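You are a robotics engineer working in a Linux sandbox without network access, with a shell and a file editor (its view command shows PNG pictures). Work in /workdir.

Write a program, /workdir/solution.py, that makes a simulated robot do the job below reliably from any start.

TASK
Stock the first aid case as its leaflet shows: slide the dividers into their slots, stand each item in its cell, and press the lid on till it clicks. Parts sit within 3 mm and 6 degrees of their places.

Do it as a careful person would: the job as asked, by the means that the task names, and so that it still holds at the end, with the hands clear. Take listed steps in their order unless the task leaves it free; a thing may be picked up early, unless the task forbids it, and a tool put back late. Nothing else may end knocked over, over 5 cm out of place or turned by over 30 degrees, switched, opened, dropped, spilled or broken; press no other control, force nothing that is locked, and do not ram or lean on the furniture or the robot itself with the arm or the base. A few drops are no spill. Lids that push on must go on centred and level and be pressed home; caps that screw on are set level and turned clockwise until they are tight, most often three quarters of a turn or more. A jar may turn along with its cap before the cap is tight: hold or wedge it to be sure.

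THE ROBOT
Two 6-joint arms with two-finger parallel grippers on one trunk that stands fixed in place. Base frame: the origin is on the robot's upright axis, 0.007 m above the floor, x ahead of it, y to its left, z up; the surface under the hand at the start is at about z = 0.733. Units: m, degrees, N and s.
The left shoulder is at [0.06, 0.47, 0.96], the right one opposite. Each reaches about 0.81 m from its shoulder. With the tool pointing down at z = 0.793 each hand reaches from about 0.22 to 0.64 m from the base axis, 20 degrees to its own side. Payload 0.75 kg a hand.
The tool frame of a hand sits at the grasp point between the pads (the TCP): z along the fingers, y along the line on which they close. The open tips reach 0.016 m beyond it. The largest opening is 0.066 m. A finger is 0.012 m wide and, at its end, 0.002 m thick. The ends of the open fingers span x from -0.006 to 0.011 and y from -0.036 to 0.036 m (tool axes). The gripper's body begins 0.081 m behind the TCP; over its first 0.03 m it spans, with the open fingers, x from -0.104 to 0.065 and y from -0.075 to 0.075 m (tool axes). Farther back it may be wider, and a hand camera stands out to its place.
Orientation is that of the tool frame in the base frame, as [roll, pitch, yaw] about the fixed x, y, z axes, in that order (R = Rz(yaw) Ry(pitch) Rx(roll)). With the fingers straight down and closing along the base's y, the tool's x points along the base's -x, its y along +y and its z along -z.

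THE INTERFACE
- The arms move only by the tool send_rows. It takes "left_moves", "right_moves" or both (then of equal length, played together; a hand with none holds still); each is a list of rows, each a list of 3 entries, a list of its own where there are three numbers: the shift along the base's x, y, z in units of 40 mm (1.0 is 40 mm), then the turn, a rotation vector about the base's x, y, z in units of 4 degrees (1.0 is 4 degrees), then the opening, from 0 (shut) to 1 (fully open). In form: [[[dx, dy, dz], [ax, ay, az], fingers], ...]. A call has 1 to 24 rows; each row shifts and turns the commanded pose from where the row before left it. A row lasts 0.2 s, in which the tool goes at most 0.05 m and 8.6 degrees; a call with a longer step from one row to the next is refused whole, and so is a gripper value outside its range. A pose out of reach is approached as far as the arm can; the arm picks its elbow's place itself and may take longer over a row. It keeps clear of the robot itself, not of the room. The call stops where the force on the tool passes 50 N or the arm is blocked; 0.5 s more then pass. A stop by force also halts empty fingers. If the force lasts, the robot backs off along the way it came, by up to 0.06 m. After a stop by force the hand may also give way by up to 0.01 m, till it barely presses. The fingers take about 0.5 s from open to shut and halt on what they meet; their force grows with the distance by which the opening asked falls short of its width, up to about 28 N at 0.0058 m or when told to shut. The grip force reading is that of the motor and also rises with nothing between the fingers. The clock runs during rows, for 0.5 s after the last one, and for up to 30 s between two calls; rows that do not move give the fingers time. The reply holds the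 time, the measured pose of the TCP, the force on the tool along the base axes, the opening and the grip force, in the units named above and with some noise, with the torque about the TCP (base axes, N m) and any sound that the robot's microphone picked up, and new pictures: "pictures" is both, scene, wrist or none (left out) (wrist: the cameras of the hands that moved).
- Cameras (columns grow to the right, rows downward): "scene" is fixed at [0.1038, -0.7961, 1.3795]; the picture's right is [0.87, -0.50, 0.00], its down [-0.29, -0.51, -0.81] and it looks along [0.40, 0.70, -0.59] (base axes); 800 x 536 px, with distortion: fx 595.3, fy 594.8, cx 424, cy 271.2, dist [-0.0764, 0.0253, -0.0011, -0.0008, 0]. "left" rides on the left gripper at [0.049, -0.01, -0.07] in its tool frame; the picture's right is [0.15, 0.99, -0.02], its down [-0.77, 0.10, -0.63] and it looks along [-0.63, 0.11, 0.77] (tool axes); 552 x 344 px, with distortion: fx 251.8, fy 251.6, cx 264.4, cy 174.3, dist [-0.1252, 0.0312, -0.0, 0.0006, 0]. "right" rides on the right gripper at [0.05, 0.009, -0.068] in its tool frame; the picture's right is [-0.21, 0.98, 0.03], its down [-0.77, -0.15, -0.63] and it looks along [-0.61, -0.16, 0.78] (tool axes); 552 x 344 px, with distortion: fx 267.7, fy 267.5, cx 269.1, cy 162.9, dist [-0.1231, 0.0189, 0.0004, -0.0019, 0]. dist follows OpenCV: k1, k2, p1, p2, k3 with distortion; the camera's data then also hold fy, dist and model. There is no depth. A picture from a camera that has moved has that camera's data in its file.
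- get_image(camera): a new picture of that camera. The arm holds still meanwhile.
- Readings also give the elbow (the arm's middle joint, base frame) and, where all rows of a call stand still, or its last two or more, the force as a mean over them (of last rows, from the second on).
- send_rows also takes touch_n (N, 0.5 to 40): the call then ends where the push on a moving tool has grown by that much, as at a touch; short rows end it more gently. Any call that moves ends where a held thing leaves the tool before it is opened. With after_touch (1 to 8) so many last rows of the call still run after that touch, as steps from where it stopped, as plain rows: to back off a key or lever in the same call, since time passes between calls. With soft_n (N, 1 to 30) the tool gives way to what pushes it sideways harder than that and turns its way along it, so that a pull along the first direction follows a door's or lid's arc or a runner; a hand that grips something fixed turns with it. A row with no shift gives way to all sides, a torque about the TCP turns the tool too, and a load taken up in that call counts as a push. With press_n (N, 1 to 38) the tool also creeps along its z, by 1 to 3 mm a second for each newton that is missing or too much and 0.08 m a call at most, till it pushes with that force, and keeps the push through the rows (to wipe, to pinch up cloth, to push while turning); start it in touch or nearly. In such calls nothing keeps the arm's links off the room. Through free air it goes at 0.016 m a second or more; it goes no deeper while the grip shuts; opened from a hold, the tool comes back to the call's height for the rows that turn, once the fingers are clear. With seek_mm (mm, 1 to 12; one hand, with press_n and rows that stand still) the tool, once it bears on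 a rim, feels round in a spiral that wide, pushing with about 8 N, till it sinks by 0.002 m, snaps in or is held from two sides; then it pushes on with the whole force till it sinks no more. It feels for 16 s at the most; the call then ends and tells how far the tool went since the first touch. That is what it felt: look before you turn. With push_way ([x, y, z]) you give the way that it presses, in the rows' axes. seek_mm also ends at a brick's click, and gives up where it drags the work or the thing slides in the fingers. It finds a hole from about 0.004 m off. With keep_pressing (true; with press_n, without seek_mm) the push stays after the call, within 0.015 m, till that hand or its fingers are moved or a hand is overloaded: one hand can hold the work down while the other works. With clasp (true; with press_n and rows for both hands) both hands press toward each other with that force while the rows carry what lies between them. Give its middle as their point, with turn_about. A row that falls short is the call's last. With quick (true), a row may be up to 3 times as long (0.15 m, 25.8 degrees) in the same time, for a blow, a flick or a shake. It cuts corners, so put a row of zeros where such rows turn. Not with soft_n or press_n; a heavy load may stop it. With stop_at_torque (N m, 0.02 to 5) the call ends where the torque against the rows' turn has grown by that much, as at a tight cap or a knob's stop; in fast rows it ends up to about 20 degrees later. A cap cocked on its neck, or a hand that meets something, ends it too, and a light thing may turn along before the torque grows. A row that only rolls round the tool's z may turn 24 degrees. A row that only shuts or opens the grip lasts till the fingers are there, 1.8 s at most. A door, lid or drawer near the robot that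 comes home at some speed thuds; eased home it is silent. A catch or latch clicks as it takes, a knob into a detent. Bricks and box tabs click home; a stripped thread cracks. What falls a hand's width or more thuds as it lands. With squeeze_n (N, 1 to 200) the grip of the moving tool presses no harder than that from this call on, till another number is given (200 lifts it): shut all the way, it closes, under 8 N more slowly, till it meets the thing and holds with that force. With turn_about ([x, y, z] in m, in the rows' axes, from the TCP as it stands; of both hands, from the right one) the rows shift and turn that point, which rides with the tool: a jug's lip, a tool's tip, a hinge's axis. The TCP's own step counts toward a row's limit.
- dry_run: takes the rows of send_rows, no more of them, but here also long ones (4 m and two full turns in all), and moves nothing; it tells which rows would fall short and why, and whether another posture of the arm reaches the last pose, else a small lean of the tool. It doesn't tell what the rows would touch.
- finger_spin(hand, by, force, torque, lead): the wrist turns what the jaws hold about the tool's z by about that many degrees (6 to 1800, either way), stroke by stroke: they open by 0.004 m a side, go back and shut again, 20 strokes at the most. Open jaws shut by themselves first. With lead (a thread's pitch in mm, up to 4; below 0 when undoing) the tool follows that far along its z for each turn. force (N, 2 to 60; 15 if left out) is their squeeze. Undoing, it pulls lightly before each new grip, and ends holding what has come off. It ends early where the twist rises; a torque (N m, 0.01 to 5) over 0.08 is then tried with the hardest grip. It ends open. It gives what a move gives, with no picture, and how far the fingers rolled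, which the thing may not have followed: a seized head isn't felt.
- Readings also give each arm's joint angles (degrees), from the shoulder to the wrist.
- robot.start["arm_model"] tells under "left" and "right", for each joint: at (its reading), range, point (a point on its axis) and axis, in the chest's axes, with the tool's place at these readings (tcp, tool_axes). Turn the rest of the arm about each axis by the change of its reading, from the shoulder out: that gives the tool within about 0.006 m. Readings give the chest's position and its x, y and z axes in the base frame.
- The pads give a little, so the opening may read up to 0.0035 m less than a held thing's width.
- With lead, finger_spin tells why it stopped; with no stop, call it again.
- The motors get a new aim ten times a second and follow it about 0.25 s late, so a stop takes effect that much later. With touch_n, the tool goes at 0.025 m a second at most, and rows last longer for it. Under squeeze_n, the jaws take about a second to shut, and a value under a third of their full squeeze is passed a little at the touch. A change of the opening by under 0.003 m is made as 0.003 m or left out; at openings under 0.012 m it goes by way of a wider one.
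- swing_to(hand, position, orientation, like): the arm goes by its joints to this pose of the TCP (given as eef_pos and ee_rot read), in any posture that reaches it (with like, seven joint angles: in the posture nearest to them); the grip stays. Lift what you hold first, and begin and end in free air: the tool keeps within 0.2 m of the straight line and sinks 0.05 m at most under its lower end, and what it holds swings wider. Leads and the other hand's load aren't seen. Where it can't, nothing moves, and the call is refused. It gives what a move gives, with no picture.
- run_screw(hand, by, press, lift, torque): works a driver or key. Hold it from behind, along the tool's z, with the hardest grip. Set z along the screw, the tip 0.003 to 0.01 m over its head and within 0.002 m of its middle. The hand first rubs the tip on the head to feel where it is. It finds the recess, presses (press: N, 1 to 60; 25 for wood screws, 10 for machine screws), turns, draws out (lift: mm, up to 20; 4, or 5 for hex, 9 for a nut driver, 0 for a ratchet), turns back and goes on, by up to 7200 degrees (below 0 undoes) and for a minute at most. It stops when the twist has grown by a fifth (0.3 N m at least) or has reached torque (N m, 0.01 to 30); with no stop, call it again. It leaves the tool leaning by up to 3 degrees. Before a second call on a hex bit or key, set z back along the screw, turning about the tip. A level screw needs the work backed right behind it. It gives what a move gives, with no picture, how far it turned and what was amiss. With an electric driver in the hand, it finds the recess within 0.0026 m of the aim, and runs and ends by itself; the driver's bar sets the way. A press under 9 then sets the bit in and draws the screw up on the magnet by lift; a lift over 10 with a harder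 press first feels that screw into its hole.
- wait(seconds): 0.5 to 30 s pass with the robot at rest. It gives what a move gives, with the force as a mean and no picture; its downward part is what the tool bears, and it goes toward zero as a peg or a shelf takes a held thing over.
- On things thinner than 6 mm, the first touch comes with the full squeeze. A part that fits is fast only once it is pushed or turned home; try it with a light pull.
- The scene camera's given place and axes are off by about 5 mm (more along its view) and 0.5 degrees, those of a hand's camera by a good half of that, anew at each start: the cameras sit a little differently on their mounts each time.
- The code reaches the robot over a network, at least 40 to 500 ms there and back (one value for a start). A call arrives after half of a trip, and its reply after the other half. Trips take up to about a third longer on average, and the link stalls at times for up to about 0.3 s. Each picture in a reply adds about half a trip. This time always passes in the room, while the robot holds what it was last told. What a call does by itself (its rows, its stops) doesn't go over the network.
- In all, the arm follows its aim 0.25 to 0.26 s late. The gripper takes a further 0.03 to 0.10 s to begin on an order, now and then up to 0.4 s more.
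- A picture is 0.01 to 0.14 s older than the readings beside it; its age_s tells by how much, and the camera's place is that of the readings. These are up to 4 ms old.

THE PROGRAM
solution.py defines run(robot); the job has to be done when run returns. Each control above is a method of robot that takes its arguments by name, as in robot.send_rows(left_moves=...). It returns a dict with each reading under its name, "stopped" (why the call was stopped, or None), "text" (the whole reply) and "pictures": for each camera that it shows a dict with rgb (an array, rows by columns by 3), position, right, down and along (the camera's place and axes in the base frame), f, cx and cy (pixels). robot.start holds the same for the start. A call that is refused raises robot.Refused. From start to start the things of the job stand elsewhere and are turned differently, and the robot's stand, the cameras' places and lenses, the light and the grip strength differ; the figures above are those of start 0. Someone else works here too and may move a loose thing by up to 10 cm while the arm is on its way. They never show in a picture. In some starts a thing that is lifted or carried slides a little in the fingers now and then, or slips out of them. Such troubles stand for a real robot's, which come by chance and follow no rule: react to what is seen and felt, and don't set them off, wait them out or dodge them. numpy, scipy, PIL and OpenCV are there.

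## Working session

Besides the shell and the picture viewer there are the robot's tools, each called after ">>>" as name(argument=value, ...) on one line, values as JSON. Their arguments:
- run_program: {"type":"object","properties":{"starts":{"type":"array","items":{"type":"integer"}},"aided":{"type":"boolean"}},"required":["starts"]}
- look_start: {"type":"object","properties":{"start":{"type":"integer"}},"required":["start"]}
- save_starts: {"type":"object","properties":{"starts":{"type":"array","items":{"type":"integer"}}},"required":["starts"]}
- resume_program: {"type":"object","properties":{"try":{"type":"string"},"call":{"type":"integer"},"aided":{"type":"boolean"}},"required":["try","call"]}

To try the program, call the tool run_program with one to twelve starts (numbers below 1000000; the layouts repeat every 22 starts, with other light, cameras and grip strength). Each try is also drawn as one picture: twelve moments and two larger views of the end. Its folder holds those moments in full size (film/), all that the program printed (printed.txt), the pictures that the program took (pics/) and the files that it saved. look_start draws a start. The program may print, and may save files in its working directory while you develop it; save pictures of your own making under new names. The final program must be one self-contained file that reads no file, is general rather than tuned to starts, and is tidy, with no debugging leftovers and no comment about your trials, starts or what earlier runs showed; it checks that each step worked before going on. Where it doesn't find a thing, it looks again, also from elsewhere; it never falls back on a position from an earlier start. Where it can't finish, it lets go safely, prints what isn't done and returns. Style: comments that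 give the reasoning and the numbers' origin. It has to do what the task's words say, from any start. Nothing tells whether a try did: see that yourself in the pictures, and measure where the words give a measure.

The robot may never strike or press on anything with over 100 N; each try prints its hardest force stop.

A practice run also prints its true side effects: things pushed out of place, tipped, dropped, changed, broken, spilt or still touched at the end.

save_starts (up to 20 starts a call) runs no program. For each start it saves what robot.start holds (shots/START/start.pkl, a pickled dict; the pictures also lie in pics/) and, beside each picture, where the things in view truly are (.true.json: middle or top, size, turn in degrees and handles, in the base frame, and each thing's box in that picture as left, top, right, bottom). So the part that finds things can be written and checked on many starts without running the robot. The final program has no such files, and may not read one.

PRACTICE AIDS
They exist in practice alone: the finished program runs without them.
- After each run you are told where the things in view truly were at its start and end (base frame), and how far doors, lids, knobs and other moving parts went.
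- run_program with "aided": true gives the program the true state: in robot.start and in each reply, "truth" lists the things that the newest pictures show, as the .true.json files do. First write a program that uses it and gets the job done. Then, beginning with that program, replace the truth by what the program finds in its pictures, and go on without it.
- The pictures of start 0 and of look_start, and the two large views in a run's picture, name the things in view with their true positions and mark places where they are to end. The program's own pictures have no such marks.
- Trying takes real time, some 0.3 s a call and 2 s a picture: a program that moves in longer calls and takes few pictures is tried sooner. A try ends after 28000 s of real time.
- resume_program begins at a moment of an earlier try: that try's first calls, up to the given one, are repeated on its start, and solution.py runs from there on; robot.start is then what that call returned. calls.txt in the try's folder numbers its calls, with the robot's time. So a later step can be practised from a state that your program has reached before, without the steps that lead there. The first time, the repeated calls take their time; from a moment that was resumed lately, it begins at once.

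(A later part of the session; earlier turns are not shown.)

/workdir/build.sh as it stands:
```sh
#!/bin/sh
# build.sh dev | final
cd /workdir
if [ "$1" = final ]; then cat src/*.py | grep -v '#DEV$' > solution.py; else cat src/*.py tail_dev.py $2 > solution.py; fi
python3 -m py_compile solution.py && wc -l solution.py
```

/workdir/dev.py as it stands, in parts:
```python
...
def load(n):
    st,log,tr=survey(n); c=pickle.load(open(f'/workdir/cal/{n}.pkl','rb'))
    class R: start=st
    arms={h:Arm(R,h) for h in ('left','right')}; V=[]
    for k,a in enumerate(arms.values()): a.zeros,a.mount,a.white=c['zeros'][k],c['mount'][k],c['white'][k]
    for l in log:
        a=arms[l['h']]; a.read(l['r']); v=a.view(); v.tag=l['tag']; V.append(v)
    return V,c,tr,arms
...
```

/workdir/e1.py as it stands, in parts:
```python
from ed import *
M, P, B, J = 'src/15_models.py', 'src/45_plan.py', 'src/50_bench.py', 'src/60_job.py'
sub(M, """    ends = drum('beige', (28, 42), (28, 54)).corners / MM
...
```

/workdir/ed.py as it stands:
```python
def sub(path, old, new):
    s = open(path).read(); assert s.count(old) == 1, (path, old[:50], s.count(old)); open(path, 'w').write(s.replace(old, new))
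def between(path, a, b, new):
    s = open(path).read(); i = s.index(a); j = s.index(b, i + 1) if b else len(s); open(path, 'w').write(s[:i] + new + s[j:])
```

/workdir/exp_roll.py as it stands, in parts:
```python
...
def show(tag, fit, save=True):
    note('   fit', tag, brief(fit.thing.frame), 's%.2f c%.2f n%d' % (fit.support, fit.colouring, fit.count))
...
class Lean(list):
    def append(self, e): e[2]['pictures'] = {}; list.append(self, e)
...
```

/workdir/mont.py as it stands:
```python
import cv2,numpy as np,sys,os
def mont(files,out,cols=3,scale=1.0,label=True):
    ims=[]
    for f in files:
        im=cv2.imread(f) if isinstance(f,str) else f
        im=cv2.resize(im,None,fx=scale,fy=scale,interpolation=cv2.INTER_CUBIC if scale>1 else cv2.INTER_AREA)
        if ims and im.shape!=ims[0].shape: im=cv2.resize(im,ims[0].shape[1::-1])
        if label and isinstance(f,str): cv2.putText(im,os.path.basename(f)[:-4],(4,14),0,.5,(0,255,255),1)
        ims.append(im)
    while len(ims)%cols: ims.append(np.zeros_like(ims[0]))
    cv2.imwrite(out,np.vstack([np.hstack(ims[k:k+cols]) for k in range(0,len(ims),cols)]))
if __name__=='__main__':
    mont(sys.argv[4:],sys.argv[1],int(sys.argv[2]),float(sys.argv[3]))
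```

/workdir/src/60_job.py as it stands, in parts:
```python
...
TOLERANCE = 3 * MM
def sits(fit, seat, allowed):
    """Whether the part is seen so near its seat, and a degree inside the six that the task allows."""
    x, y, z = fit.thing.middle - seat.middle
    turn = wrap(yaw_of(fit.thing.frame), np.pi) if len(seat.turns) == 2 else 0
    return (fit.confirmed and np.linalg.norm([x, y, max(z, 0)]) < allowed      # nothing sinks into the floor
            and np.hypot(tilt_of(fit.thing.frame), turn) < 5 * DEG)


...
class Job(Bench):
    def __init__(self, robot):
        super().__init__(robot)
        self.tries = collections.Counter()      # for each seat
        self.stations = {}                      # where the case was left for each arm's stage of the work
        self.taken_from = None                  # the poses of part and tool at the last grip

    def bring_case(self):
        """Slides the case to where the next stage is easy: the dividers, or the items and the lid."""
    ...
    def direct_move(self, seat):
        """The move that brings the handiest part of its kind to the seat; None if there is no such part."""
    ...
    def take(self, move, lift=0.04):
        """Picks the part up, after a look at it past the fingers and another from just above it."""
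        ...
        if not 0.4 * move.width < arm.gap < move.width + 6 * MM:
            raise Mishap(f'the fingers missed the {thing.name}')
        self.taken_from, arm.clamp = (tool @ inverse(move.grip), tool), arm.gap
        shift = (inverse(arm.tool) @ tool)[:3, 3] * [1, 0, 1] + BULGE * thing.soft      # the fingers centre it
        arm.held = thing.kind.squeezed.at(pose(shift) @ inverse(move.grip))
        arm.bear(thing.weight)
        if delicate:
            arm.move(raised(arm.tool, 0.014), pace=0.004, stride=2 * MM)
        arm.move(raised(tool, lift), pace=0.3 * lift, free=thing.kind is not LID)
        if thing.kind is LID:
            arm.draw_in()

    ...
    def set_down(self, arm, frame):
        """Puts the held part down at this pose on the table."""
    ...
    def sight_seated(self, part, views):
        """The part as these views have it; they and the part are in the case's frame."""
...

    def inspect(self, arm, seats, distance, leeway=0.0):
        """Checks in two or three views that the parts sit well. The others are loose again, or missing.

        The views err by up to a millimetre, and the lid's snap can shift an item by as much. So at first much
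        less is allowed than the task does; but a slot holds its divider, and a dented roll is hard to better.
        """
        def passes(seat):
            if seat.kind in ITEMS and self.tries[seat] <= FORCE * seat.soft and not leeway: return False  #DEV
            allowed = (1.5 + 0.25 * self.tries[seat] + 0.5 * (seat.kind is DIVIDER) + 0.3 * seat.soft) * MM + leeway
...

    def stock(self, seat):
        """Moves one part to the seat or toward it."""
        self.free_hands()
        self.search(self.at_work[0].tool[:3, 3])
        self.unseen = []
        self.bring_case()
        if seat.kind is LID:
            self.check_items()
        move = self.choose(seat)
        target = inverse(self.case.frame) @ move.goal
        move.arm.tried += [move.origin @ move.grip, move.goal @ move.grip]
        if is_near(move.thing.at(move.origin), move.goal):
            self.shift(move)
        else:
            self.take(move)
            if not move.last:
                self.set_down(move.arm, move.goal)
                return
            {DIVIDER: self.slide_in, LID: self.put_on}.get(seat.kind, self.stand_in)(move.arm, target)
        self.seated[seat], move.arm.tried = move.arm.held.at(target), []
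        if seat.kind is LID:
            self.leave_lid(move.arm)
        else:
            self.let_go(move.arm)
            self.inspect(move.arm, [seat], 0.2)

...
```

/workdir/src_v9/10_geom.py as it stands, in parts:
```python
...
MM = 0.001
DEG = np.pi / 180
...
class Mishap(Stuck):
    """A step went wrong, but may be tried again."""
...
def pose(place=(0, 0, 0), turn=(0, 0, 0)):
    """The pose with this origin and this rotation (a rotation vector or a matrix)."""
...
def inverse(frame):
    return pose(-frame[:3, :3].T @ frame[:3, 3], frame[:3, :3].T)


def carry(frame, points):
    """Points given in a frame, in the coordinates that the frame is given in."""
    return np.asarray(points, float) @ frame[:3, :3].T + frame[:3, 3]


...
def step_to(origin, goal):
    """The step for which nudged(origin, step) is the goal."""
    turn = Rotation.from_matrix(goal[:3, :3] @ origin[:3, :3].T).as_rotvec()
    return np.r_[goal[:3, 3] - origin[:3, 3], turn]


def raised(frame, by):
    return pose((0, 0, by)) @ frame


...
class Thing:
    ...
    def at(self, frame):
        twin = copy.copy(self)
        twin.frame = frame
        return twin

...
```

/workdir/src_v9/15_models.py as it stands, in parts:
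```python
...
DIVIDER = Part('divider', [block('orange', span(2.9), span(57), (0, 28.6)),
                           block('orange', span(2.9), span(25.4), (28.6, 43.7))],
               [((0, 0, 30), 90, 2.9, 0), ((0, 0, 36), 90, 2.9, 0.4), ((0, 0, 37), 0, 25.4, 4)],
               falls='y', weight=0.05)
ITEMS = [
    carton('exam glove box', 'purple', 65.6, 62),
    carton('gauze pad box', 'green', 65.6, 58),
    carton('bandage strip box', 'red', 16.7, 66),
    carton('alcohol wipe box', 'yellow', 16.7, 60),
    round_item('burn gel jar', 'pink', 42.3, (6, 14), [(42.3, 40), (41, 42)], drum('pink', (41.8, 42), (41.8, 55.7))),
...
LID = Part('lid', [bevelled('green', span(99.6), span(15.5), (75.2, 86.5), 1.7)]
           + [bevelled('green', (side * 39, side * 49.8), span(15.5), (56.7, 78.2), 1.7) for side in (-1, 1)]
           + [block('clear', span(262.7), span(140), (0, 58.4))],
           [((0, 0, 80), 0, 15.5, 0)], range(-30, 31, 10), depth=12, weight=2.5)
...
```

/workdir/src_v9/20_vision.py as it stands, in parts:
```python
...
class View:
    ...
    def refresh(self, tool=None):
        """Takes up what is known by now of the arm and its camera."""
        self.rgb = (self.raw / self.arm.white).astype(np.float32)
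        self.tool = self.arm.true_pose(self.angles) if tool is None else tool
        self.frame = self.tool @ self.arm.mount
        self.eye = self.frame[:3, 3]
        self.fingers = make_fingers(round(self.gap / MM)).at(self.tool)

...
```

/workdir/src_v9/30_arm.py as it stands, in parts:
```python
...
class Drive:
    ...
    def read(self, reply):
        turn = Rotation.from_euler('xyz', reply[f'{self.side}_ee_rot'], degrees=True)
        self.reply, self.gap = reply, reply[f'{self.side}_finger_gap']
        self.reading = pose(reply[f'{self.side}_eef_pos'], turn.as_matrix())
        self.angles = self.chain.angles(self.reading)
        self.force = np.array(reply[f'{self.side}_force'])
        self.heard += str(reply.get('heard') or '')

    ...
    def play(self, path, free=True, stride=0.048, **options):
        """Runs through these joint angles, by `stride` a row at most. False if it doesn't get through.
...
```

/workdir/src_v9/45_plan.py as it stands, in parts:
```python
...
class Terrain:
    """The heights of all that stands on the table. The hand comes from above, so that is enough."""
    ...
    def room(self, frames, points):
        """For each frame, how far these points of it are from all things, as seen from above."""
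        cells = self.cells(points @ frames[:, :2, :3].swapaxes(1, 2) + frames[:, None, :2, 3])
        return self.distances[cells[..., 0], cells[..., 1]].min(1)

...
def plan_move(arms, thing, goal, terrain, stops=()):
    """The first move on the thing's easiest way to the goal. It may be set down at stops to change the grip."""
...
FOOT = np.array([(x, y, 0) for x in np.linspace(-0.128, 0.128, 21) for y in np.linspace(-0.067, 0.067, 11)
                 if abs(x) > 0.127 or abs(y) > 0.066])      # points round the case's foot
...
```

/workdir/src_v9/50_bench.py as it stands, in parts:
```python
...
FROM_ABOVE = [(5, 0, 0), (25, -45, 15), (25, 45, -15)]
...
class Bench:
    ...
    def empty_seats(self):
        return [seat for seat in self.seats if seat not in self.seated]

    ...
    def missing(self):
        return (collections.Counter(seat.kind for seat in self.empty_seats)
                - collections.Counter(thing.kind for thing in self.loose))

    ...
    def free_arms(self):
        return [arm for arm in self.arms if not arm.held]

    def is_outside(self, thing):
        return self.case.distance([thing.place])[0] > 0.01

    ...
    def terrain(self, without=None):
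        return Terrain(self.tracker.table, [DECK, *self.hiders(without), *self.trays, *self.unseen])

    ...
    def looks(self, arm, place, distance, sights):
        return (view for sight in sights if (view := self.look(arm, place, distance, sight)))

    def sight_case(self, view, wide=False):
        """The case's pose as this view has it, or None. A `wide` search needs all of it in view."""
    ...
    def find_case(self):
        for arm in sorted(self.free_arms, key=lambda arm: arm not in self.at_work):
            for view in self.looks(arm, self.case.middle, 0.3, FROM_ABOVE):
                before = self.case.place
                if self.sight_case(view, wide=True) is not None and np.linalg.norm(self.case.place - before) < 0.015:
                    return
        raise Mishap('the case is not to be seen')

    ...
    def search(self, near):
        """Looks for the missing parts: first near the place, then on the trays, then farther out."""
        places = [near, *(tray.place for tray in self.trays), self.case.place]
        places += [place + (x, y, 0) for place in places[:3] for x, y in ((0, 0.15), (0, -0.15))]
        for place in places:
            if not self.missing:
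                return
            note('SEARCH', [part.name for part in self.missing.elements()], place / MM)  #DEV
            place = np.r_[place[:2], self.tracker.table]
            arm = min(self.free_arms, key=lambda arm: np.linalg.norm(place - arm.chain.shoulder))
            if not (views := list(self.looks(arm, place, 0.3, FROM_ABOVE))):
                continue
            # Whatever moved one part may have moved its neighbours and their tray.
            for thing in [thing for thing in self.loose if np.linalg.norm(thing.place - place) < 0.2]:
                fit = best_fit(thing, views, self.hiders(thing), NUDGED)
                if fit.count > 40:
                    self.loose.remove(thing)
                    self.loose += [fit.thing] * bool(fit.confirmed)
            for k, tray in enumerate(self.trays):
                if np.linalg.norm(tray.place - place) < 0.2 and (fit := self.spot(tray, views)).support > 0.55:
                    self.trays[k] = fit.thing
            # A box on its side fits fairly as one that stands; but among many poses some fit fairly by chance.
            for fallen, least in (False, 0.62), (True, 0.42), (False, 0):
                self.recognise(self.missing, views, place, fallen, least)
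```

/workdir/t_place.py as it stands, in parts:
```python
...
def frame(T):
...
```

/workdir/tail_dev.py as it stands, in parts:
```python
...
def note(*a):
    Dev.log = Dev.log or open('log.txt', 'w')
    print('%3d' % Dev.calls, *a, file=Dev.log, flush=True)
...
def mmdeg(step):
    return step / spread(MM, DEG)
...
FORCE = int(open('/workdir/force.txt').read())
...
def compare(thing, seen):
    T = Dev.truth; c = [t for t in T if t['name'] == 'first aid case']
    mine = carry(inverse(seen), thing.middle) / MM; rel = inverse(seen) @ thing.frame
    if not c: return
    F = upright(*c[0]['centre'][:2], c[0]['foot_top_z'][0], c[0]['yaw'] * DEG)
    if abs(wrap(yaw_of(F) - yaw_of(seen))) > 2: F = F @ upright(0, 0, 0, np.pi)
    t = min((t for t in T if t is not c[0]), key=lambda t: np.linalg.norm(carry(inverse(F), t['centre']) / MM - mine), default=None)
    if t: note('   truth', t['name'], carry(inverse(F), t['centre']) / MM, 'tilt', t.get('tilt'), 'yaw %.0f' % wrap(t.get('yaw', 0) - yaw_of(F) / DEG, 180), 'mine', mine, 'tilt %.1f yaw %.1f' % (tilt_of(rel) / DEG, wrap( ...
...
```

View /workdir/m.jpg

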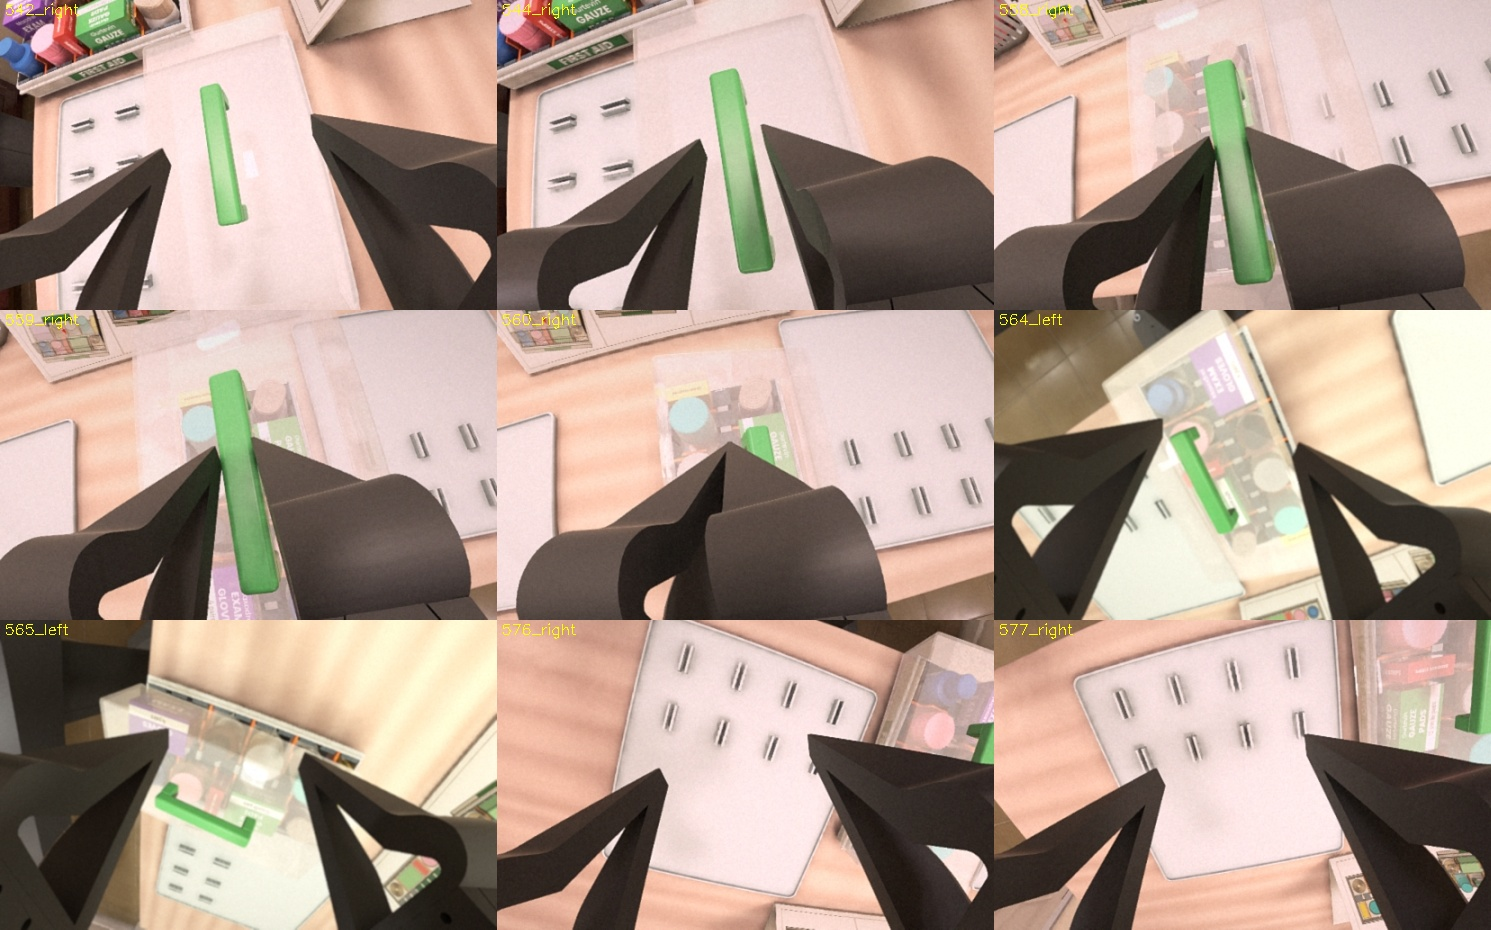

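```bash
cd /workdir && P=runs/083_start264/pics; ls $P | grep png | tail -75 | tr '\n' ' '; python3 - <<'EOF'
import json,glob
for f in sorted(glob.glob('/workdir/runs/083_start264/pics/*.json'))[-34:]:
    d=json.load(open(f)); print(f.split('/')[-1][:-5],d['position'],d['along'])
EOF
python3 mont.py m.jpg 4 0.7 $(ls $P/*.png | tail -16)
```

```text
517_left.png 518_left.png 519_left.png 521_left.png 526_left.png 527_left.png 531_left.png 536_left.png 537_left.png 538_left.png 541_right.png 543_right.png 555_right.png 556_right.png 558_left.png 561_left.png 568_left.png 569_left.png 573_left.png 578_left.png 579_left.png 580_left.png 581_left.png 582_left.png 583_left.png 587_right.png 589_right.png 599_right.png 600_right.png 602_left.png 603_left.png 604_left.png 607_right.png 609_right.png 623_right.png 624_right.png 625_right.png 626_right.png 628_right.png 637_right.png 638_right.png 640_left.png 641_left.png 643_left.png 646_right.png 648_right.png 661_right.png 662_right.png 663_right.png 664_right.png 666_right.png 676_right.png 677_right.png 679_left.png 680_left.png 681_left.png 684_right.png 686_right.png 699_right.png 700_right.png 702_left.png 703_left.png 705_left.png 708_right.png 710_right.png 723_right.png 724_right.png 725_right.png 726_right.png 728_right.png 738_right.png 739_right.png 742_left.png 743_left.png 744_left.png 640_left [0.2735, 0.0532, 1.0046] [0.5771, -0.1475, -0.8032]
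641_left [0.3774, 0.1038, 1.0234] [0.185, -0.2976, -0.9366]
643_left [0.3246, 0.1254, 0.9986] [0.3478, -0.3863, -0.8543]
646_right [0.4114, 0.0306, 0.9096] [0.6989, -0.3243, -0.6374]
648_right [0.4565, 0.0185, 0.8781] [0.6909, -0.3402, -0.638]
661_right [0.4688, -0.1175, 0.9266] [0.3798, 0.5053, -0.7748]
662_right [0.4425, -0.0171, 0.9494] [0.5035, 0.0157, -0.8639]
663_right [0.4432, -0.0972, 0.9265] [0.411, 0.4804, -0.7748]
664_right [0.4235, 0.0257, 0.9097] [0.6893, -0.3337, -0.6431]
666_right [0.4589, 0.0148, 0.8768] [0.683, -0.3415, -0.6456]
676_right [0.4676, -0.1173, 0.9277] [0.3827, 0.5061, -0.7729]
677_right [0.4425, -0.0175, 0.9514] [0.5014, 0.006, -0.8652]
679_left [0.272, 0.0554, 1.0022] [0.5771, -0.1533, -0.8021]
680_left [0.3773, 0.1044, 1.0217] [0.1858, -0.3001, -0.9356]
681_left [0.3252, 0.1248, 0.9972] [0.3468, -0.3856, -0.855]
684_right [0.4212, 0.0229, 0.9159] [0.654, -0.2938, -0.6971]
686_right [0.4592, 0.0094, 0.8864] [0.6699, -0.2663, -0.6931]
699_right [0.4674, -0.116, 0.9265] [0.377, 0.5091, -0.7737]
700_right [0.442, -0.0177, 0.9493] [0.5079, 0.0133, -0.8613]
702_left [0.2728, 0.0539, 1.0033] [0.5768, -0.1485, -0.8033]
703_left [0.3758, 0.1047, 1.0236] [0.1856, -0.3017, -0.9352]
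705_left [0.3246, 0.1242, 0.9974] [0.3456, -0.3856, -0.8554]
708_right [0.4132, 0.0295, 0.9083] [0.6903, -0.3329, -0.6425]
710_right [0.4561, 0.0177, 0.8801] [0.6898, -0.3375, -0.6406]
723_right [0.4692, -0.1189, 0.9274] [0.3823, 0.5084, -0.7717]
724_right [0.4428, -0.0173, 0.9486] [0.5001, 0.0055, -0.866]
725_right [0.4471, -0.0958, 0.9302] [0.4163, 0.4832, -0.7701]
726_right [0.4214, 0.0241, 0.9106] [0.6874, -0.3391, -0.6422]
728_right [0.4596, 0.0149, 0.8824] [0.6863, -0.3374, -0.6444]
738_right [0.4684, -0.1169, 0.9277] [0.3806, 0.5065, -0.7737]
739_right [0.4428, -0.0192, 0.9462] [0.4986, 0.0058, -0.8668]
742_left [0.2722, 0.0539, 1.0031] [0.5734, -0.1491, -0.8055]
743_left [0.3743, 0.1047, 1.0237] [0.1844, -0.2993, -0.9361]
744_left [0.3238, 0.1236, 0.9979] [0.3475, -0.3867, -0.8542]
```

View /workdir/m.jpg

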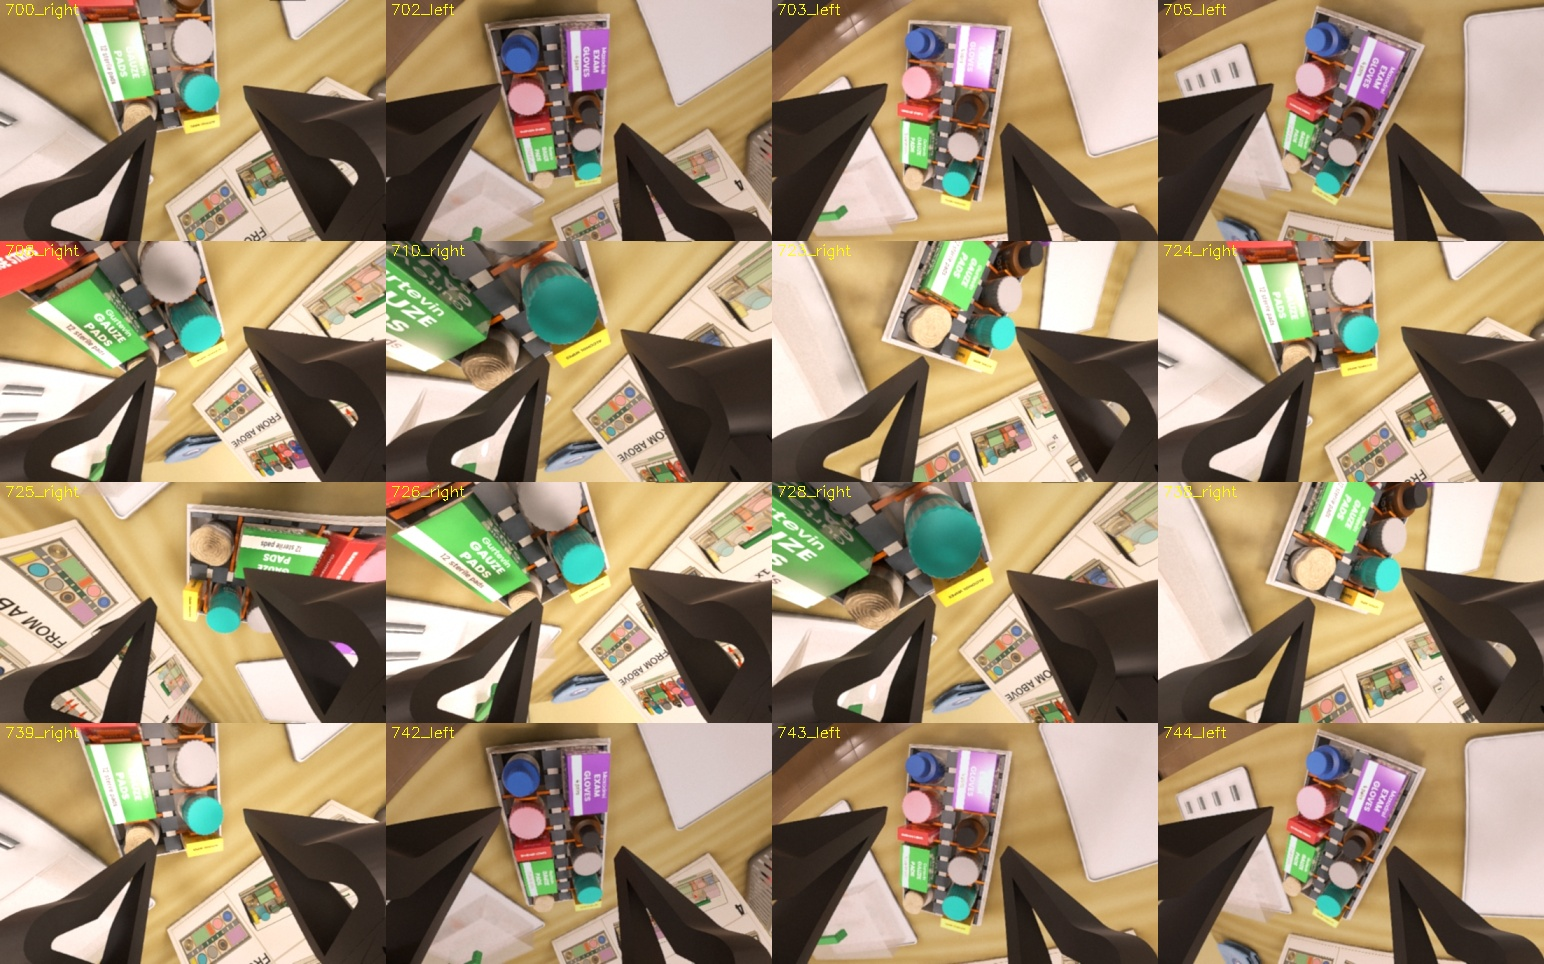

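```bash
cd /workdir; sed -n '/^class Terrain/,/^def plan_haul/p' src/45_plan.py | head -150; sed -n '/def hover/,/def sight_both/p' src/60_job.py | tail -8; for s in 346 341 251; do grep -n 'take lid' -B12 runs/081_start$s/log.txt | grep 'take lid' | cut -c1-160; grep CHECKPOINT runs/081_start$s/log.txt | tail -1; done
```

```text
class Terrain:
    """The heights of all that stands on the table. The hand comes from above, so that is enough."""

    CORNER, CELLS = np.array([0.0, -0.85]), (640, 1130)
    MARGINS = GRID * np.array([1, 2, 4, 8, 16])

    def __init__(self, ground, things):
        heights = np.full(self.CELLS, ground, np.float32)
        for window, tops in map(self.patch, things):
            heights[window] = np.maximum(heights[window], tops)
        self.bare, self.levels = heights <= np.float32(ground), []
        for growth in np.diff(self.MARGINS, prepend=0):
            disc = cv2.getStructuringElement(cv2.MORPH_ELLIPSE, (2 * round(growth / GRID) + 1,) * 2)
            heights = cv2.dilate(heights, disc) + np.float32(growth)
            self.levels.append(heights.ravel())

    @classmethod
    def cells(cls, points):
        return np.clip(((points[..., :2] - cls.CORNER) / GRID + 0.5).astype(int), 0, np.subtract(cls.CELLS, 1))

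    @classmethod
    @functools.lru_cache(maxsize=64)
    def patch(cls, thing):
        cells = cls.cells(carry(thing.frame, thing.corners))
        window = tuple(map(slice, cells.min(0), cells.max(0) + 1))
        places = np.moveaxis(np.mgrid[window], 0, -1) * GRID + cls.CORNER - thing.place[:2]
        rays = unit(np.dstack([places, np.full(places.shape[:2], -1000)]).reshape(-1, 3))
        eye = thing.place + 1000 * UP
        return window, (eye[2] - cast([thing], eye, rays)[0]).reshape(places.shape[:2])

    def distances(self):
        return (ndimage.distance_transform_edt(self.bare) - ndimage.distance_transform_edt(~self.bare)) * GRID

    def room(self, frames, points):
        """For each frame, how far these points of it are from all things, as seen from above."""
        cells = self.cells(points @ frames[:, :2, :3].swapaxes(1, 2) + frames[:, None, :2, 3])
        return self.distances[cells[..., 0], cells[..., 1]].min(1)

    def clearance(self, frames, points):
        """For each frame, the widest of the margins by which all these points of it stay clear."""
        frames = np.reshape(frames, (-1, 4, 4)).astype(np.float32)
        moved = (points.astype(np.float32) @ frames[:, :3, :3].swapaxes(1, 2) + frames[:, None, :3, 3]).reshape(-1, 3)
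        cells, near = self.cells(moved) @ [self.CELLS[1], 1], np.arange(len(moved))
        out = np.full(len(frames), self.MARGINS[-1])
        for heights, less in zip(self.levels[::-1], [*self.MARGINS[-2::-1], 0]):
            near = near[moved[near, 2] < heights[cells[near]]]
            out[near // len(points)] = less
        return out


def strain(arm, weight, tools):
    """How hard it is on the shoulder to hold this weight in each pose of the tool."""
    return weight * (np.maximum(arm.chain.lever(tools) - EASY_LEVER, 0) / 0.07) ** 2


def effort(arm, part, tools):
    """How awkward it is to hold the part in each pose of the tool; infinite out of reach.

    Upright holds are the surest, and what has been tried in vain is shunned.
    """
    lean, sideways = lean_of(tools), np.arcsin(np.clip(tools[..., 2, 1], -1, 1))
    out = np.full(lean.shape, np.inf)
    fair = (np.abs(lean) < 53 * DEG) & (np.abs(sideways) < 35 * DEG)
    if fair.any():
        tools = tools[fair]
        slack, roll = arm.chain.slack(tools), arm.chain.angles(tools)[:, 5]
        costs = np.exp(-np.abs(slack) / (6 * DEG)) + 0.3 * (roll / np.pi) ** 2 + strain(arm, part.weight, tools)
        for tried in arm.tried:
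            costs += 1.5 * np.exp(-np.sum(((tools - tried) / [0.4, 0.4, 0.4, 0.05]) ** 2, (1, 2)))
        out[fair] = np.where(slack > 0, costs, np.inf)
    return out + (lean / (40 * DEG)) ** 2 + (sideways / (20 * DEG)) ** 2


def grip_costs(arm, part, frame, terrain):
    """For each turn of the part at this pose and each grip, how awkward or cramped that is for the hand."""
    flat = np.ptp(carry(frame, part.corners)[:, 2]) < 10 * MM       # the fingers may then touch the ground
    tools = (raised(frame, 10 * MM * flat) @ part.turns)[:, None] @ part.grips
    costs = effort(arm, part, tools) + part.drawbacks / 2
    for opening in np.unique(part.openings):
        chosen = np.isfinite(costs) & (part.openings == opening)
        shut = part.widths[part.openings == opening].min() - part.kind.give
        with np.errstate(divide='ignore'):
            costs[chosen] += 2 * MM / terrain.clearance(tools[chosen], arm.skin(opening, shut))
    return costs


Move = collections.namedtuple('Move', 'cost arm thing origin grip width opening goal last')


def plan_move(arms, thing, goal, terrain, stops=()):
    """The first move on the thing's easiest way to the goal. It may be set down at stops to change the grip."""
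    frames = [thing.frame, goal, *stops]
    costs = np.array([[grip_costs(arm, thing, frame, terrain) for arm in arms] for frame in frames])
    least = costs.min(2)
    totals, nexts = csgraph.dijkstra(np.array([(row + least).min((1, 2)) for row in least]) + 3,
                                     indices=1, return_predecessors=True)
    after = max(nexts[0], 1)
    arm, grip = np.unravel_index((least[0] + least[after]).argmin(), least.shape[1:])
    origin, goal = (frames[end] @ thing.turns[costs[end, arm, :, grip].argmin()] for end in (0, after))
    return Move(totals[0], arms[arm], thing, origin, thing.grips[grip], thing.widths[grip],
                thing.openings[grip], goal, after == 1)


def free_places(table, trays, things, borders):
    """The roomiest level places, on the trays or between them."""
    rims, room = (Terrain(0, group).distances for group in (trays, things))
    places = np.moveaxis(np.indices(Terrain.CELLS), 0, -1) * GRID + Terrain.CORNER
    room = np.min([room, 1.5 * np.abs(rims), -1.5 * (places @ borders[:, :2].T + borders[:, 2]).max(2)], 0)
    room = np.minimum(room, 0.09) - 0.02 * places[..., 0]       # of equal ones, the nearest
    while room.max() > 0.04:
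        cell = np.unravel_index(room.argmax(), room.shape)
        yield np.r_[places[cell], table + TRAY_FLOOR * (rims[cell] < 0)]
        room[np.linalg.norm(places - places[cell], axis=2) < 0.12] = 0


def part_way(origin, goals, share):
    """Upright poses that lie by this share on the way from the origin to each goal."""
    yaws = yaw_of(origin) + share * wrap(np.arctan2(goals[..., 1, 0], goals[..., 0, 0]) - yaw_of(origin))
    out = origin + share * (goals - origin)
    out[..., :3, :3] = Rotation.from_rotvec(yaws[..., None] * UP).as_matrix()
    return out


FOOT = np.array([(x, y, 0) for x in np.linspace(-0.128, 0.128, 21) for y in np.linspace(-0.067, 0.067, 11)
                 if abs(x) > 0.127 or abs(y) > 0.066])      # points round the case's foot


def plan_station(case, tasks, terrain, borders):
    """Where to slide the case so that the tasks (arm, seated part) are easiest; None if it may stay.

    The shoulders are so far apart that the far slots are mostly out of the right arm's reach.
    """
    steps = np.arange(-0.24, 0.25, 0.012)
    frames = np.array([upright(*case.place, yaw_of(case.frame) + turn) for turn in np.arange(-30, 91, 6) * DEG])
    frames = frames[:, None].repeat(len(steps) ** 2, 1)
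    frames[..., :2, 3] += list(itertools.product(steps, steps))
    frames = frames.reshape(-1, 4, 4)

    def overhang(points):
        moved = points @ frames[:, :2, :3].swapaxes(1, 2) + frames[:, None, :2, 3]
        return (moved @ borders[:, :2].T + borders[:, 2]).max((1, 2))

    frames = frames[overhang(np.zeros((1, 3))) < -0.035]       # its weight stays well over the table
    frames = frames[terrain.room(frames, FOOT) > 8 * MM]
    for share in np.arange(0.2, 1, 0.2):                        # a slide can bend so far round a corner
        frames = frames[terrain.room(part_way(case.frame, frames, share), FOOT) > -25 * MM]
    costs = (12 * MM / terrain.room(frames, FOOT)) ** 2 + (np.maximum(overhang(FOOT), 0) / 0.05) ** 2
    costs += 2 * np.linalg.norm(frames[:, :3, 3] - case.place, axis=1)
    frames, costs = np.r_[[case.frame], frames], np.r_[-0.6, costs]     # a small gain isn't worth a move
                break
            self.travel(arm, case @ target @ inverse(arm.held.frame), pace=0.02, pictures='wrist')
            # Glare on the lid can hide the case. In the end the other hand's sighting, good to 2 mm, then has to do.
            if (case := self.sight_both(arm.view(), case, sure=number == 3 and arm.held.kind is LID)) is not None:
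                return case
        raise Mishap(f'the {arm.held.name} cannot be put in as it is held')

    def sight_both(self, view, case, sure=False):
897:501 take lid right (586.5 -202.2 735.0 y-78.1 t0.0) cost 3.1 tip [-4.1  2.  68.9] axis [-34.2  16.3 -92.5]
499 CHECKPOINT 1 cpu 152
961:547 take lid right (471.5 -279.2 744.5 y80.2 t0.0) cost 1.3 tip [ 5.1  0.  69.1] axis [ 42.3   0.  -90.6]
545 CHECKPOINT 1 cpu 175
944:534 take lid right (518.5 -425.1 744.2 y61.1 t0.0) cost 2.1 tip [-2.1 -2.1 68.4] axis [-17.4 -17.1 -97. ]
531 CHECKPOINT 1 cpu 180
```

```bash
cd /workdir && for s in 337 339; do grep -n 'lid has slipped' -B7 -A3 runs/065_start$s/log.txt | cut -c1-170;  grep 'take lid' runs/065_start$s/log.txt | cut -c1-150; done; grep -n 'def inner_points' -A12 src/10_geom.py; python3 - <<'EOF'
from ed import sub, between
between('src/60_job.py', '    def inspect(self, arm, seats, distance, leeway=0.0):', '    def stock(self, seat):', '''    def doubtful(self, arm, seats, distance, leeway):
        """Those of the seats in which two or three views don't show the part sitting well, each with its fit.

        The views err by up to a millimetre, and the lid's snap can shift an item by as much. So at first much
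        less is allowed than the task does; but a slot holds its divider, and a dented roll is hard to better.
        """
        def passes(seat):
            if seat.kind in ITEMS and self.tries[seat] <= FORCE * seat.soft and not leeway: return False  #DEV
            allowed = (1.5 + 0.25 * self.tries[seat] + 0.5 * (seat.kind is DIVIDER) + 0.3 * seat.soft) * MM + leeway
            return len(views) > 1 and sits(fits[seat], seat, min(allowed, TOLERANCE) - 0.3 * MM * (3 - len(views)))

        views, fits = [], {}
        place = carry(self.case.frame, np.mean([seat.middle for seat in seats], 0))
        for view in self.looks(arm, place, distance, ((25, 30, -30), (15, -45, 15), (35, 0, 30))):
            if (case := self.sight_case(view)) is None:
                self.find_case()
                continue
            view.refresh(inverse(case) @ view.tool)
            views.append(view)
            for seat in seats:
                fits[seat] = self.sight_seated(self.seated[seat], views)
                show('after', fits[seat])  #DEV
                note('   SEAT', seat.name, mmdeg(np.r_[fits[seat].thing.middle - seat.middle, step_to(self.seated[seat].frame, fits[seat].thing.frame)[3:]]), 's%.2f c%.2f' % (fits[seat].support, fits[seat].colouring))  #DEV
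                compare(fits[seat].thing.at(case @ fits[seat].thing.frame), case)  #DEV
            seats = list(itertools.filterfalse(passes, seats))
            if not seats:
                break
        return {seat: fits[seat] for seat in filter(fits.get, seats)}

    def inspect(self, arm, seat, leeway=0.0):
        """Checks from near that the part sits well. If not, it is loose again, or missing."""
        for fit in self.doubtful(arm, [seat], 0.2, leeway).values():
            note('UNSEATED', seat.name)  #DEV
            del self.seated[seat]
            if fit.confirmed:
                self.loose.append(fit.thing.at(self.case.frame @ fit.thing.frame))
                if sits(fit, seat, TOLERANCE) and np.isinf(self.direct_move(seat).cost):    # it will do, and must
                    self.loose.pop()
                    self.seated[seat] = fit.thing

    def check_items(self):
        """Makes sure that none has been pushed aside since it was put in.

        From afar a low item may show only as a sliver behind a tall one, so a closer look has the last word.
        """
        items, leeway = [seat for seat in self.seats if seat.kind in ITEMS], 0.3 * MM
        for seat in self.doubtful(self.free_arms[0], items, 0.28, leeway):
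            self.inspect(self.nearest_arm(carry(self.case.frame, seat.middle)), seat, leeway)
        if not all(seat in self.seated for seat in items):
            raise Mishap(f'the {self.empty_seats[0].name} has shifted in its cell')

    def uncover(self):
        """A lid that has dropped on the case hides the items and may have shoved them, so it is laid back."""
        for lid in [thing for thing in self.loose if thing.kind is LID]:
            if self.lid_place is None or Terrain(0, [lid]).room(self.case.frame[None], FOOT)[0] > 0:
                self.lid_place = lid.frame
                continue
            move = plan_move(self.arms, lid, self.lid_place, self.terrain(lid))
            if np.isinf(move.cost):
                self.loose.remove(lid)
                raise Mishap('no grip takes the lid off the case')
            self.take(move, lift=self.tracker.table + 0.1 - carry(lid.frame, lid.corners)[:, 2].min())  # over the items
            self.set_down(move.arm, move.goal)

''')
sub('src/60_job.py', '''        self.unseen = []
        self.bring_case()
''', '''        self.unseen = []
        self.uncover()
        self.bring_case()
''')
sub('src/60_job.py', 'self.inspect(move.arm, [seat], 0.2)', 'self.inspect(move.arm, seat)')
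sub('src/60_job.py', 'pace=0.3 * lift,', 'pace=min(0.3 * lift, 0.012),')
sub('src/60_job.py', '''        self.taken_from = None                  # the poses of part and tool at the last grip
''', '''        self.taken_from = None                  # the poses of part and tool at the last grip
        self.lid_place = None                   # where the lid last lay beside the case
''')
sub('src/50_bench.py', '''            arm = min(self.free_arms, key=lambda arm: np.linalg.norm(place - arm.chain.shoulder))
            if not (views := list(self.looks(arm, place, 0.3, FROM_ABOVE))):''', '''            if not (views := list(self.looks(self.nearest_arm(place), place, 0.3, FROM_ABOVE))):''')
sub('src/50_bench.py', '''    def is_outside(self, thing):''', '''    def nearest_arm(self, place):
        return min(self.free_arms, key=lambda arm: np.linalg.norm(place - arm.chain.shoulder))

    def is_outside(self, thing):''')
EOF
cat > exp_drop.py <<'EOF'

# ---- experiment: let the lid fall from over the case ----
DROP = [float(x) for x in open('/workdir/variant.txt').read().split()]
_hover = Job.hover
def hover(self, arm, seat, target):
    case = _hover(self, arm, seat, target)
    if arm.held.kind is LID and DROP:
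        x, y, z, yaw = DROP; DROP.clear()
        arm.move(case @ pose((x * MM, y * MM, z * MM), (0, 0, yaw * DEG)) @ target @ inverse(arm.held.frame), pace=0.01)
        arm.opening = 0.03; arm.play([], free=False); arm.opening = 0.0; arm.play([], free=False)
        note('DROPPED'); arm.move(raised(arm.tool, 2 * MM))
    return case
Job.hover = hover
EOF
echo "0 -8 0 0" > variant.txt; echo "081_start346 499" > resume.txt; ./build.sh dev exp_drop.py
```

```text
842-495       feel [ 0.4  1.2 -1.8 -0.2 -0.2  0.2]
843-497    gap 15.5 33.0
844-499    draw in [19.4 47.6 58.8 25.2 71.4 94.8] [16.4  5.4 -4.2] 0.518
845-500 STOPPED stopped in row 9 (right hand): the held thing left the tool; the commanded pose is now the measured one
846-500 TEXT heard: thud
847-500 SHORT [19.4 40.4 64.3 25.  72.2 95. ] 
848-500    draw in [19.4 40.4 64.3 25.  72.2 95. ] [-2.5 -2.  -1.2] 0.493
849:503 MISHAP the lid has slipped from the fingers
850-503 CHECKPOINT 1 cpu 108
851-503 SEARCH ['lid'] [367.3 -27.1 934.5]
852-506    fit lid (428.2 -37.5 741.3 y162.5 t0.0) s0.35 c0.82 n568
489 take lid right (551.7 -203.2 741.4 y-82.4 t0.0) cost 2.6 tip [-5.1  0.  69.1] axis [-42.3   0.  -90.6]
512 take lid right (520.8 -216.9 740.9 y-82.0 t0.0) cost 2.0 tip [ 3.1  2.  68.6] axis [ 25.9  16.8 -95.1]
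788-450    shift [ 0.9  0.1  2.9 -0.1  0.1  0.1]
789-452    fit before (518.3 -423.9 748.2 y60.7 t0.3) s0.81 c1.00 n143
790-452    shift [ 0.2  0.5  0.3 -0.2  0.  -0.2]
791-453       feel [-0.2  0.3  0.5  0.1  0.1  0.1]
792-455    gap 16.1 23.1
793-456 STOPPED stopped in row 6 (right hand): the held thing left the tool; the commanded pose is now the measured one
794-456 SHORT [ 14.5  40.7  73.6 -20.9  69.3 -40.3] 
795:457 MISHAP the lid has slipped from the fingers
796-457 CHECKPOINT 1 cpu 110
797-457 SEARCH ['lid'] [ 522.8 -418.1  878.4]
798-460    fit lid (521.5 -427.0 747.7 y61.0 t0.0) s0.69 c1.00 n704
448 take lid right (517.2 -424.6 745.1 y60.9 t0.0) cost 2.5 tip [-3.1 -2.  68.6] axis [-25.9 -16.8 -95.1]
463 take lid right (521.5 -427.0 747.7 y61.0 t0.0) cost 2.7 tip [ 3.1  2.  68.6] axis [ 25.9  16.8 -95.1]
217:    def inner_points(self):
218-        """Points spread through the parts that have the thing's main colour."""
219-        points = self.corners.min(0) + self.size * np.random.default_rng(0).random((1500, 3))
220-        inside = [solid.distance(points) < 0 for solid in self.solids if solid.colour == self.colour]
221-        return carry(self.frame, points[np.any(inside, 0)])
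222-
223-    def outline(self, eye):
224-        """The ends of the edges that can show from the eye: silhouettes and creases."""
225-        normals = self.edge_faces[..., :3]
226-        facing = normals @ carry(inverse(self.frame), eye) + self.edge_faces[..., 3] > 0
227-        sharp = np.sum(normals[:, 0] * normals[:, 1], 1) < 0.6
228-        return carry(self.frame, self.edge_ends[(facing[:, 0] != facing[:, 1]) | (facing[:, 0] & sharp)])
229-
2386 solution.py
```

>>> resume_program(try="081_start346", call=499, aided=true)

```text
start 346: the program ran to its end; ended at 1290 s after 0 calls; force stops 0; side effects: none; picture: runs/084_start346/film.png
truly, at the start (base frame, m): first aid case middle [0.459, 0.116, 0.752], turned -80.0 degrees; case divider middle [0.368, -0.126, 0.759], turned 91.0 degrees; case divider middle [0.388, -0.233, 0.759], turned 109.0 degrees; case divider middle [0.399, -0.276, 0.759], turned 102.0 degrees; case divider middle [0.399, -0.323, 0.759], turned 108.0 degrees; case divider middle [0.437, -0.111, 0.759], turned 101.0 degrees; case divider middle [0.457, -0.219, 0.759], turned 91.0 degrees; case divider middle [0.459, -0.287, 0.759], turned 98.0 degrees; case divider middle [0.47, -0.339, 0.759], turned 101.0 degrees; eye wash bottle middle [0.361, 0.332, 0.771], turned 136.0 degrees; burn gel jar middle [0.256, 0.437, 0.765], turned -120.0 degrees; bandage strip box middle [0.445, 0.333, 0.77], turned -18.0 degrees; gauze pad box middle [0.406, 0.466, 0.766], turned 99.0 degrees; elastic bandage middle [0.345, 0.422, 0.764]; exam glove box middle [0.423, 0.393, 0.768], turned -168.0 degrees; iodine bottle middle [0.298, 0.363, 0.772], turned 55.0 degrees
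truly, at the end (base frame, m): first aid case middle [0.351, 0.049, 0.752], turned -69.0 degrees; case divider middle [0.384, 0.062, 0.761], turned 112.0 degrees; case divider middle [0.31, 0.06, 0.761], turned 111.0 degrees; case divider middle [0.319, 0.037, 0.761], turned 111.0 degrees; case divider middle [0.346, -0.033, 0.761], turned 111.0 degrees; case divider middle [0.365, 0.108, 0.761], turned 111.0 degrees; case divider middle [0.402, 0.016, 0.761], turned 112.0 degrees; case divider middle [0.42, -0.031, 0.761], turned 112.0 degrees; case divider middle [0.291, 0.106, 0.761], turned 111.0 degrees; eye wash bottle middle [0.281, 0.13, 0.773], turned 111.0 degrees; burn gel jar middle [0.3, 0.082, 0.767], turned -160.0 degrees; bandage strip box middle [0.313, 0.048, 0.772], turned -69.0 degrees; gauze pad box middle [0.331, 0.001, 0.768], turned 111.0 degrees; elastic bandage middle [0.354, -0.058, 0.766]; exam glove box middle [0.352, 0.144, 0.77], turned 111.0 degrees; iodine bottle middle [0.375, 0.085, 0.774], turned 32.0 degrees
 in run
    plain_run(tap)
    ~~~~~~~~~^^^^^
  File "solution.py", line 2244, in run
    job.work()
    ~~~~~~~~^^
  File "solution.py", line 2226, in work
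    attempt(self.stock, seat)
    ~~~~~~~^^^^^^^^^^^^^^^^^^
  File "solution.py", line 2232, in attempt
    step(*arguments)
    ~~~~^^^^^^^^^^^^
  File "solution.py", line 2174, in stock
    self.uncover()
    ~~~~~~~~~~~~^^
  File "solution.py", line 2159, in uncover
    if self.lid_place is None or Terrain(0, [lid]).room(self.case.frame[None], FOOT)[0] > 0:
       ^^^^^^^^^^^^^^
AttributeError: 'Job' object has no attribute 'lid_place'

calls 499 cpu 3
```

```bash
cd /workdir; echo "081_start346 499 job.lid_place=None" > resume.txt; cat variant.txt; grep -c 'def uncover' src/60_job.py; ./build.sh dev exp_drop.py
```

```text
0 -8 0 0
1
2386 solution.py
```

>>> resume_program(try="081_start346", call=499, aided=true)

```text
start 346: the program ran to its end; ended at 1573 s after 93 calls; force stops 0; side effects: none; picture: runs/085_start346/film.png
truly, at the start (base frame, m): first aid case middle [0.459, 0.116, 0.752], turned -80.0 degrees; case divider middle [0.368, -0.126, 0.759], turned 91.0 degrees; case divider middle [0.388, -0.233, 0.759], turned 109.0 degrees; case divider middle [0.399, -0.276, 0.759], turned 102.0 degrees; case divider middle [0.399, -0.323, 0.759], turned 108.0 degrees; case divider middle [0.437, -0.111, 0.759], turned 101.0 degrees; case divider middle [0.457, -0.219, 0.759], turned 91.0 degrees; case divider middle [0.459, -0.287, 0.759], turned 98.0 degrees; case divider middle [0.47, -0.339, 0.759], turned 101.0 degrees; eye wash bottle middle [0.361, 0.332, 0.771], turned 136.0 degrees; burn gel jar middle [0.256, 0.437, 0.765], turned -120.0 degrees; bandage strip box middle [0.445, 0.333, 0.77], turned -18.0 degrees; gauze pad box middle [0.406, 0.466, 0.766], turned 99.0 degrees; elastic bandage middle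 [0.345, 0.422, 0.764]; exam glove box middle [0.423, 0.393, 0.768], turned -168.0 degrees; iodine bottle middle [0.298, 0.363, 0.772], turned 55.0 degrees
truly, at the end (base frame, m): first aid case middle [0.35, 0.048, 0.752], turned -69.0 degrees; case divider middle [0.383, 0.061, 0.761], turned 111.0 degrees; case divider middle [0.309, 0.059, 0.761], turned 111.0 degrees; case divider middle [0.345, -0.034, 0.761], turned 111.0 degrees; case divider middle [0.364, 0.107, 0.761], turned 111.0 degrees; case divider middle [0.401, 0.015, 0.761], turned 111.0 degrees; case divider middle [0.419, -0.032, 0.761], turned 111.0 degrees; case divider middle [0.29, 0.106, 0.761], turned 111.0 degrees; eye wash bottle middle [0.281, 0.13, 0.773], turned 110.0 degrees; burn gel jar middle [0.299, 0.082, 0.767], turned -160.0 degrees; bandage strip box middle [0.312, 0.047, 0.772], turned -69.0 degrees; gauze pad box middle [0.33, 0.001, 0.768], turned 111.0 degrees; elastic bandage middle [0.353, -0.058, 0.766]; exam glove box middle [0.351, 0.142, 0.77], turned 110.0 degrees; iodine bottle middle [0.375, 0.084, 0.774], turned 31.0 degrees; cotton ball jar middle [0.392, 0.039, 0.767], turned 99.0 degrees
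Trying again, as the lid has slipped from the fingers.
Trying again, as the alcohol wipe box has shifted in its cell.
The case is stocked, its lid has clicked home, and the hands are clear.
calls 592 cpu 44
```

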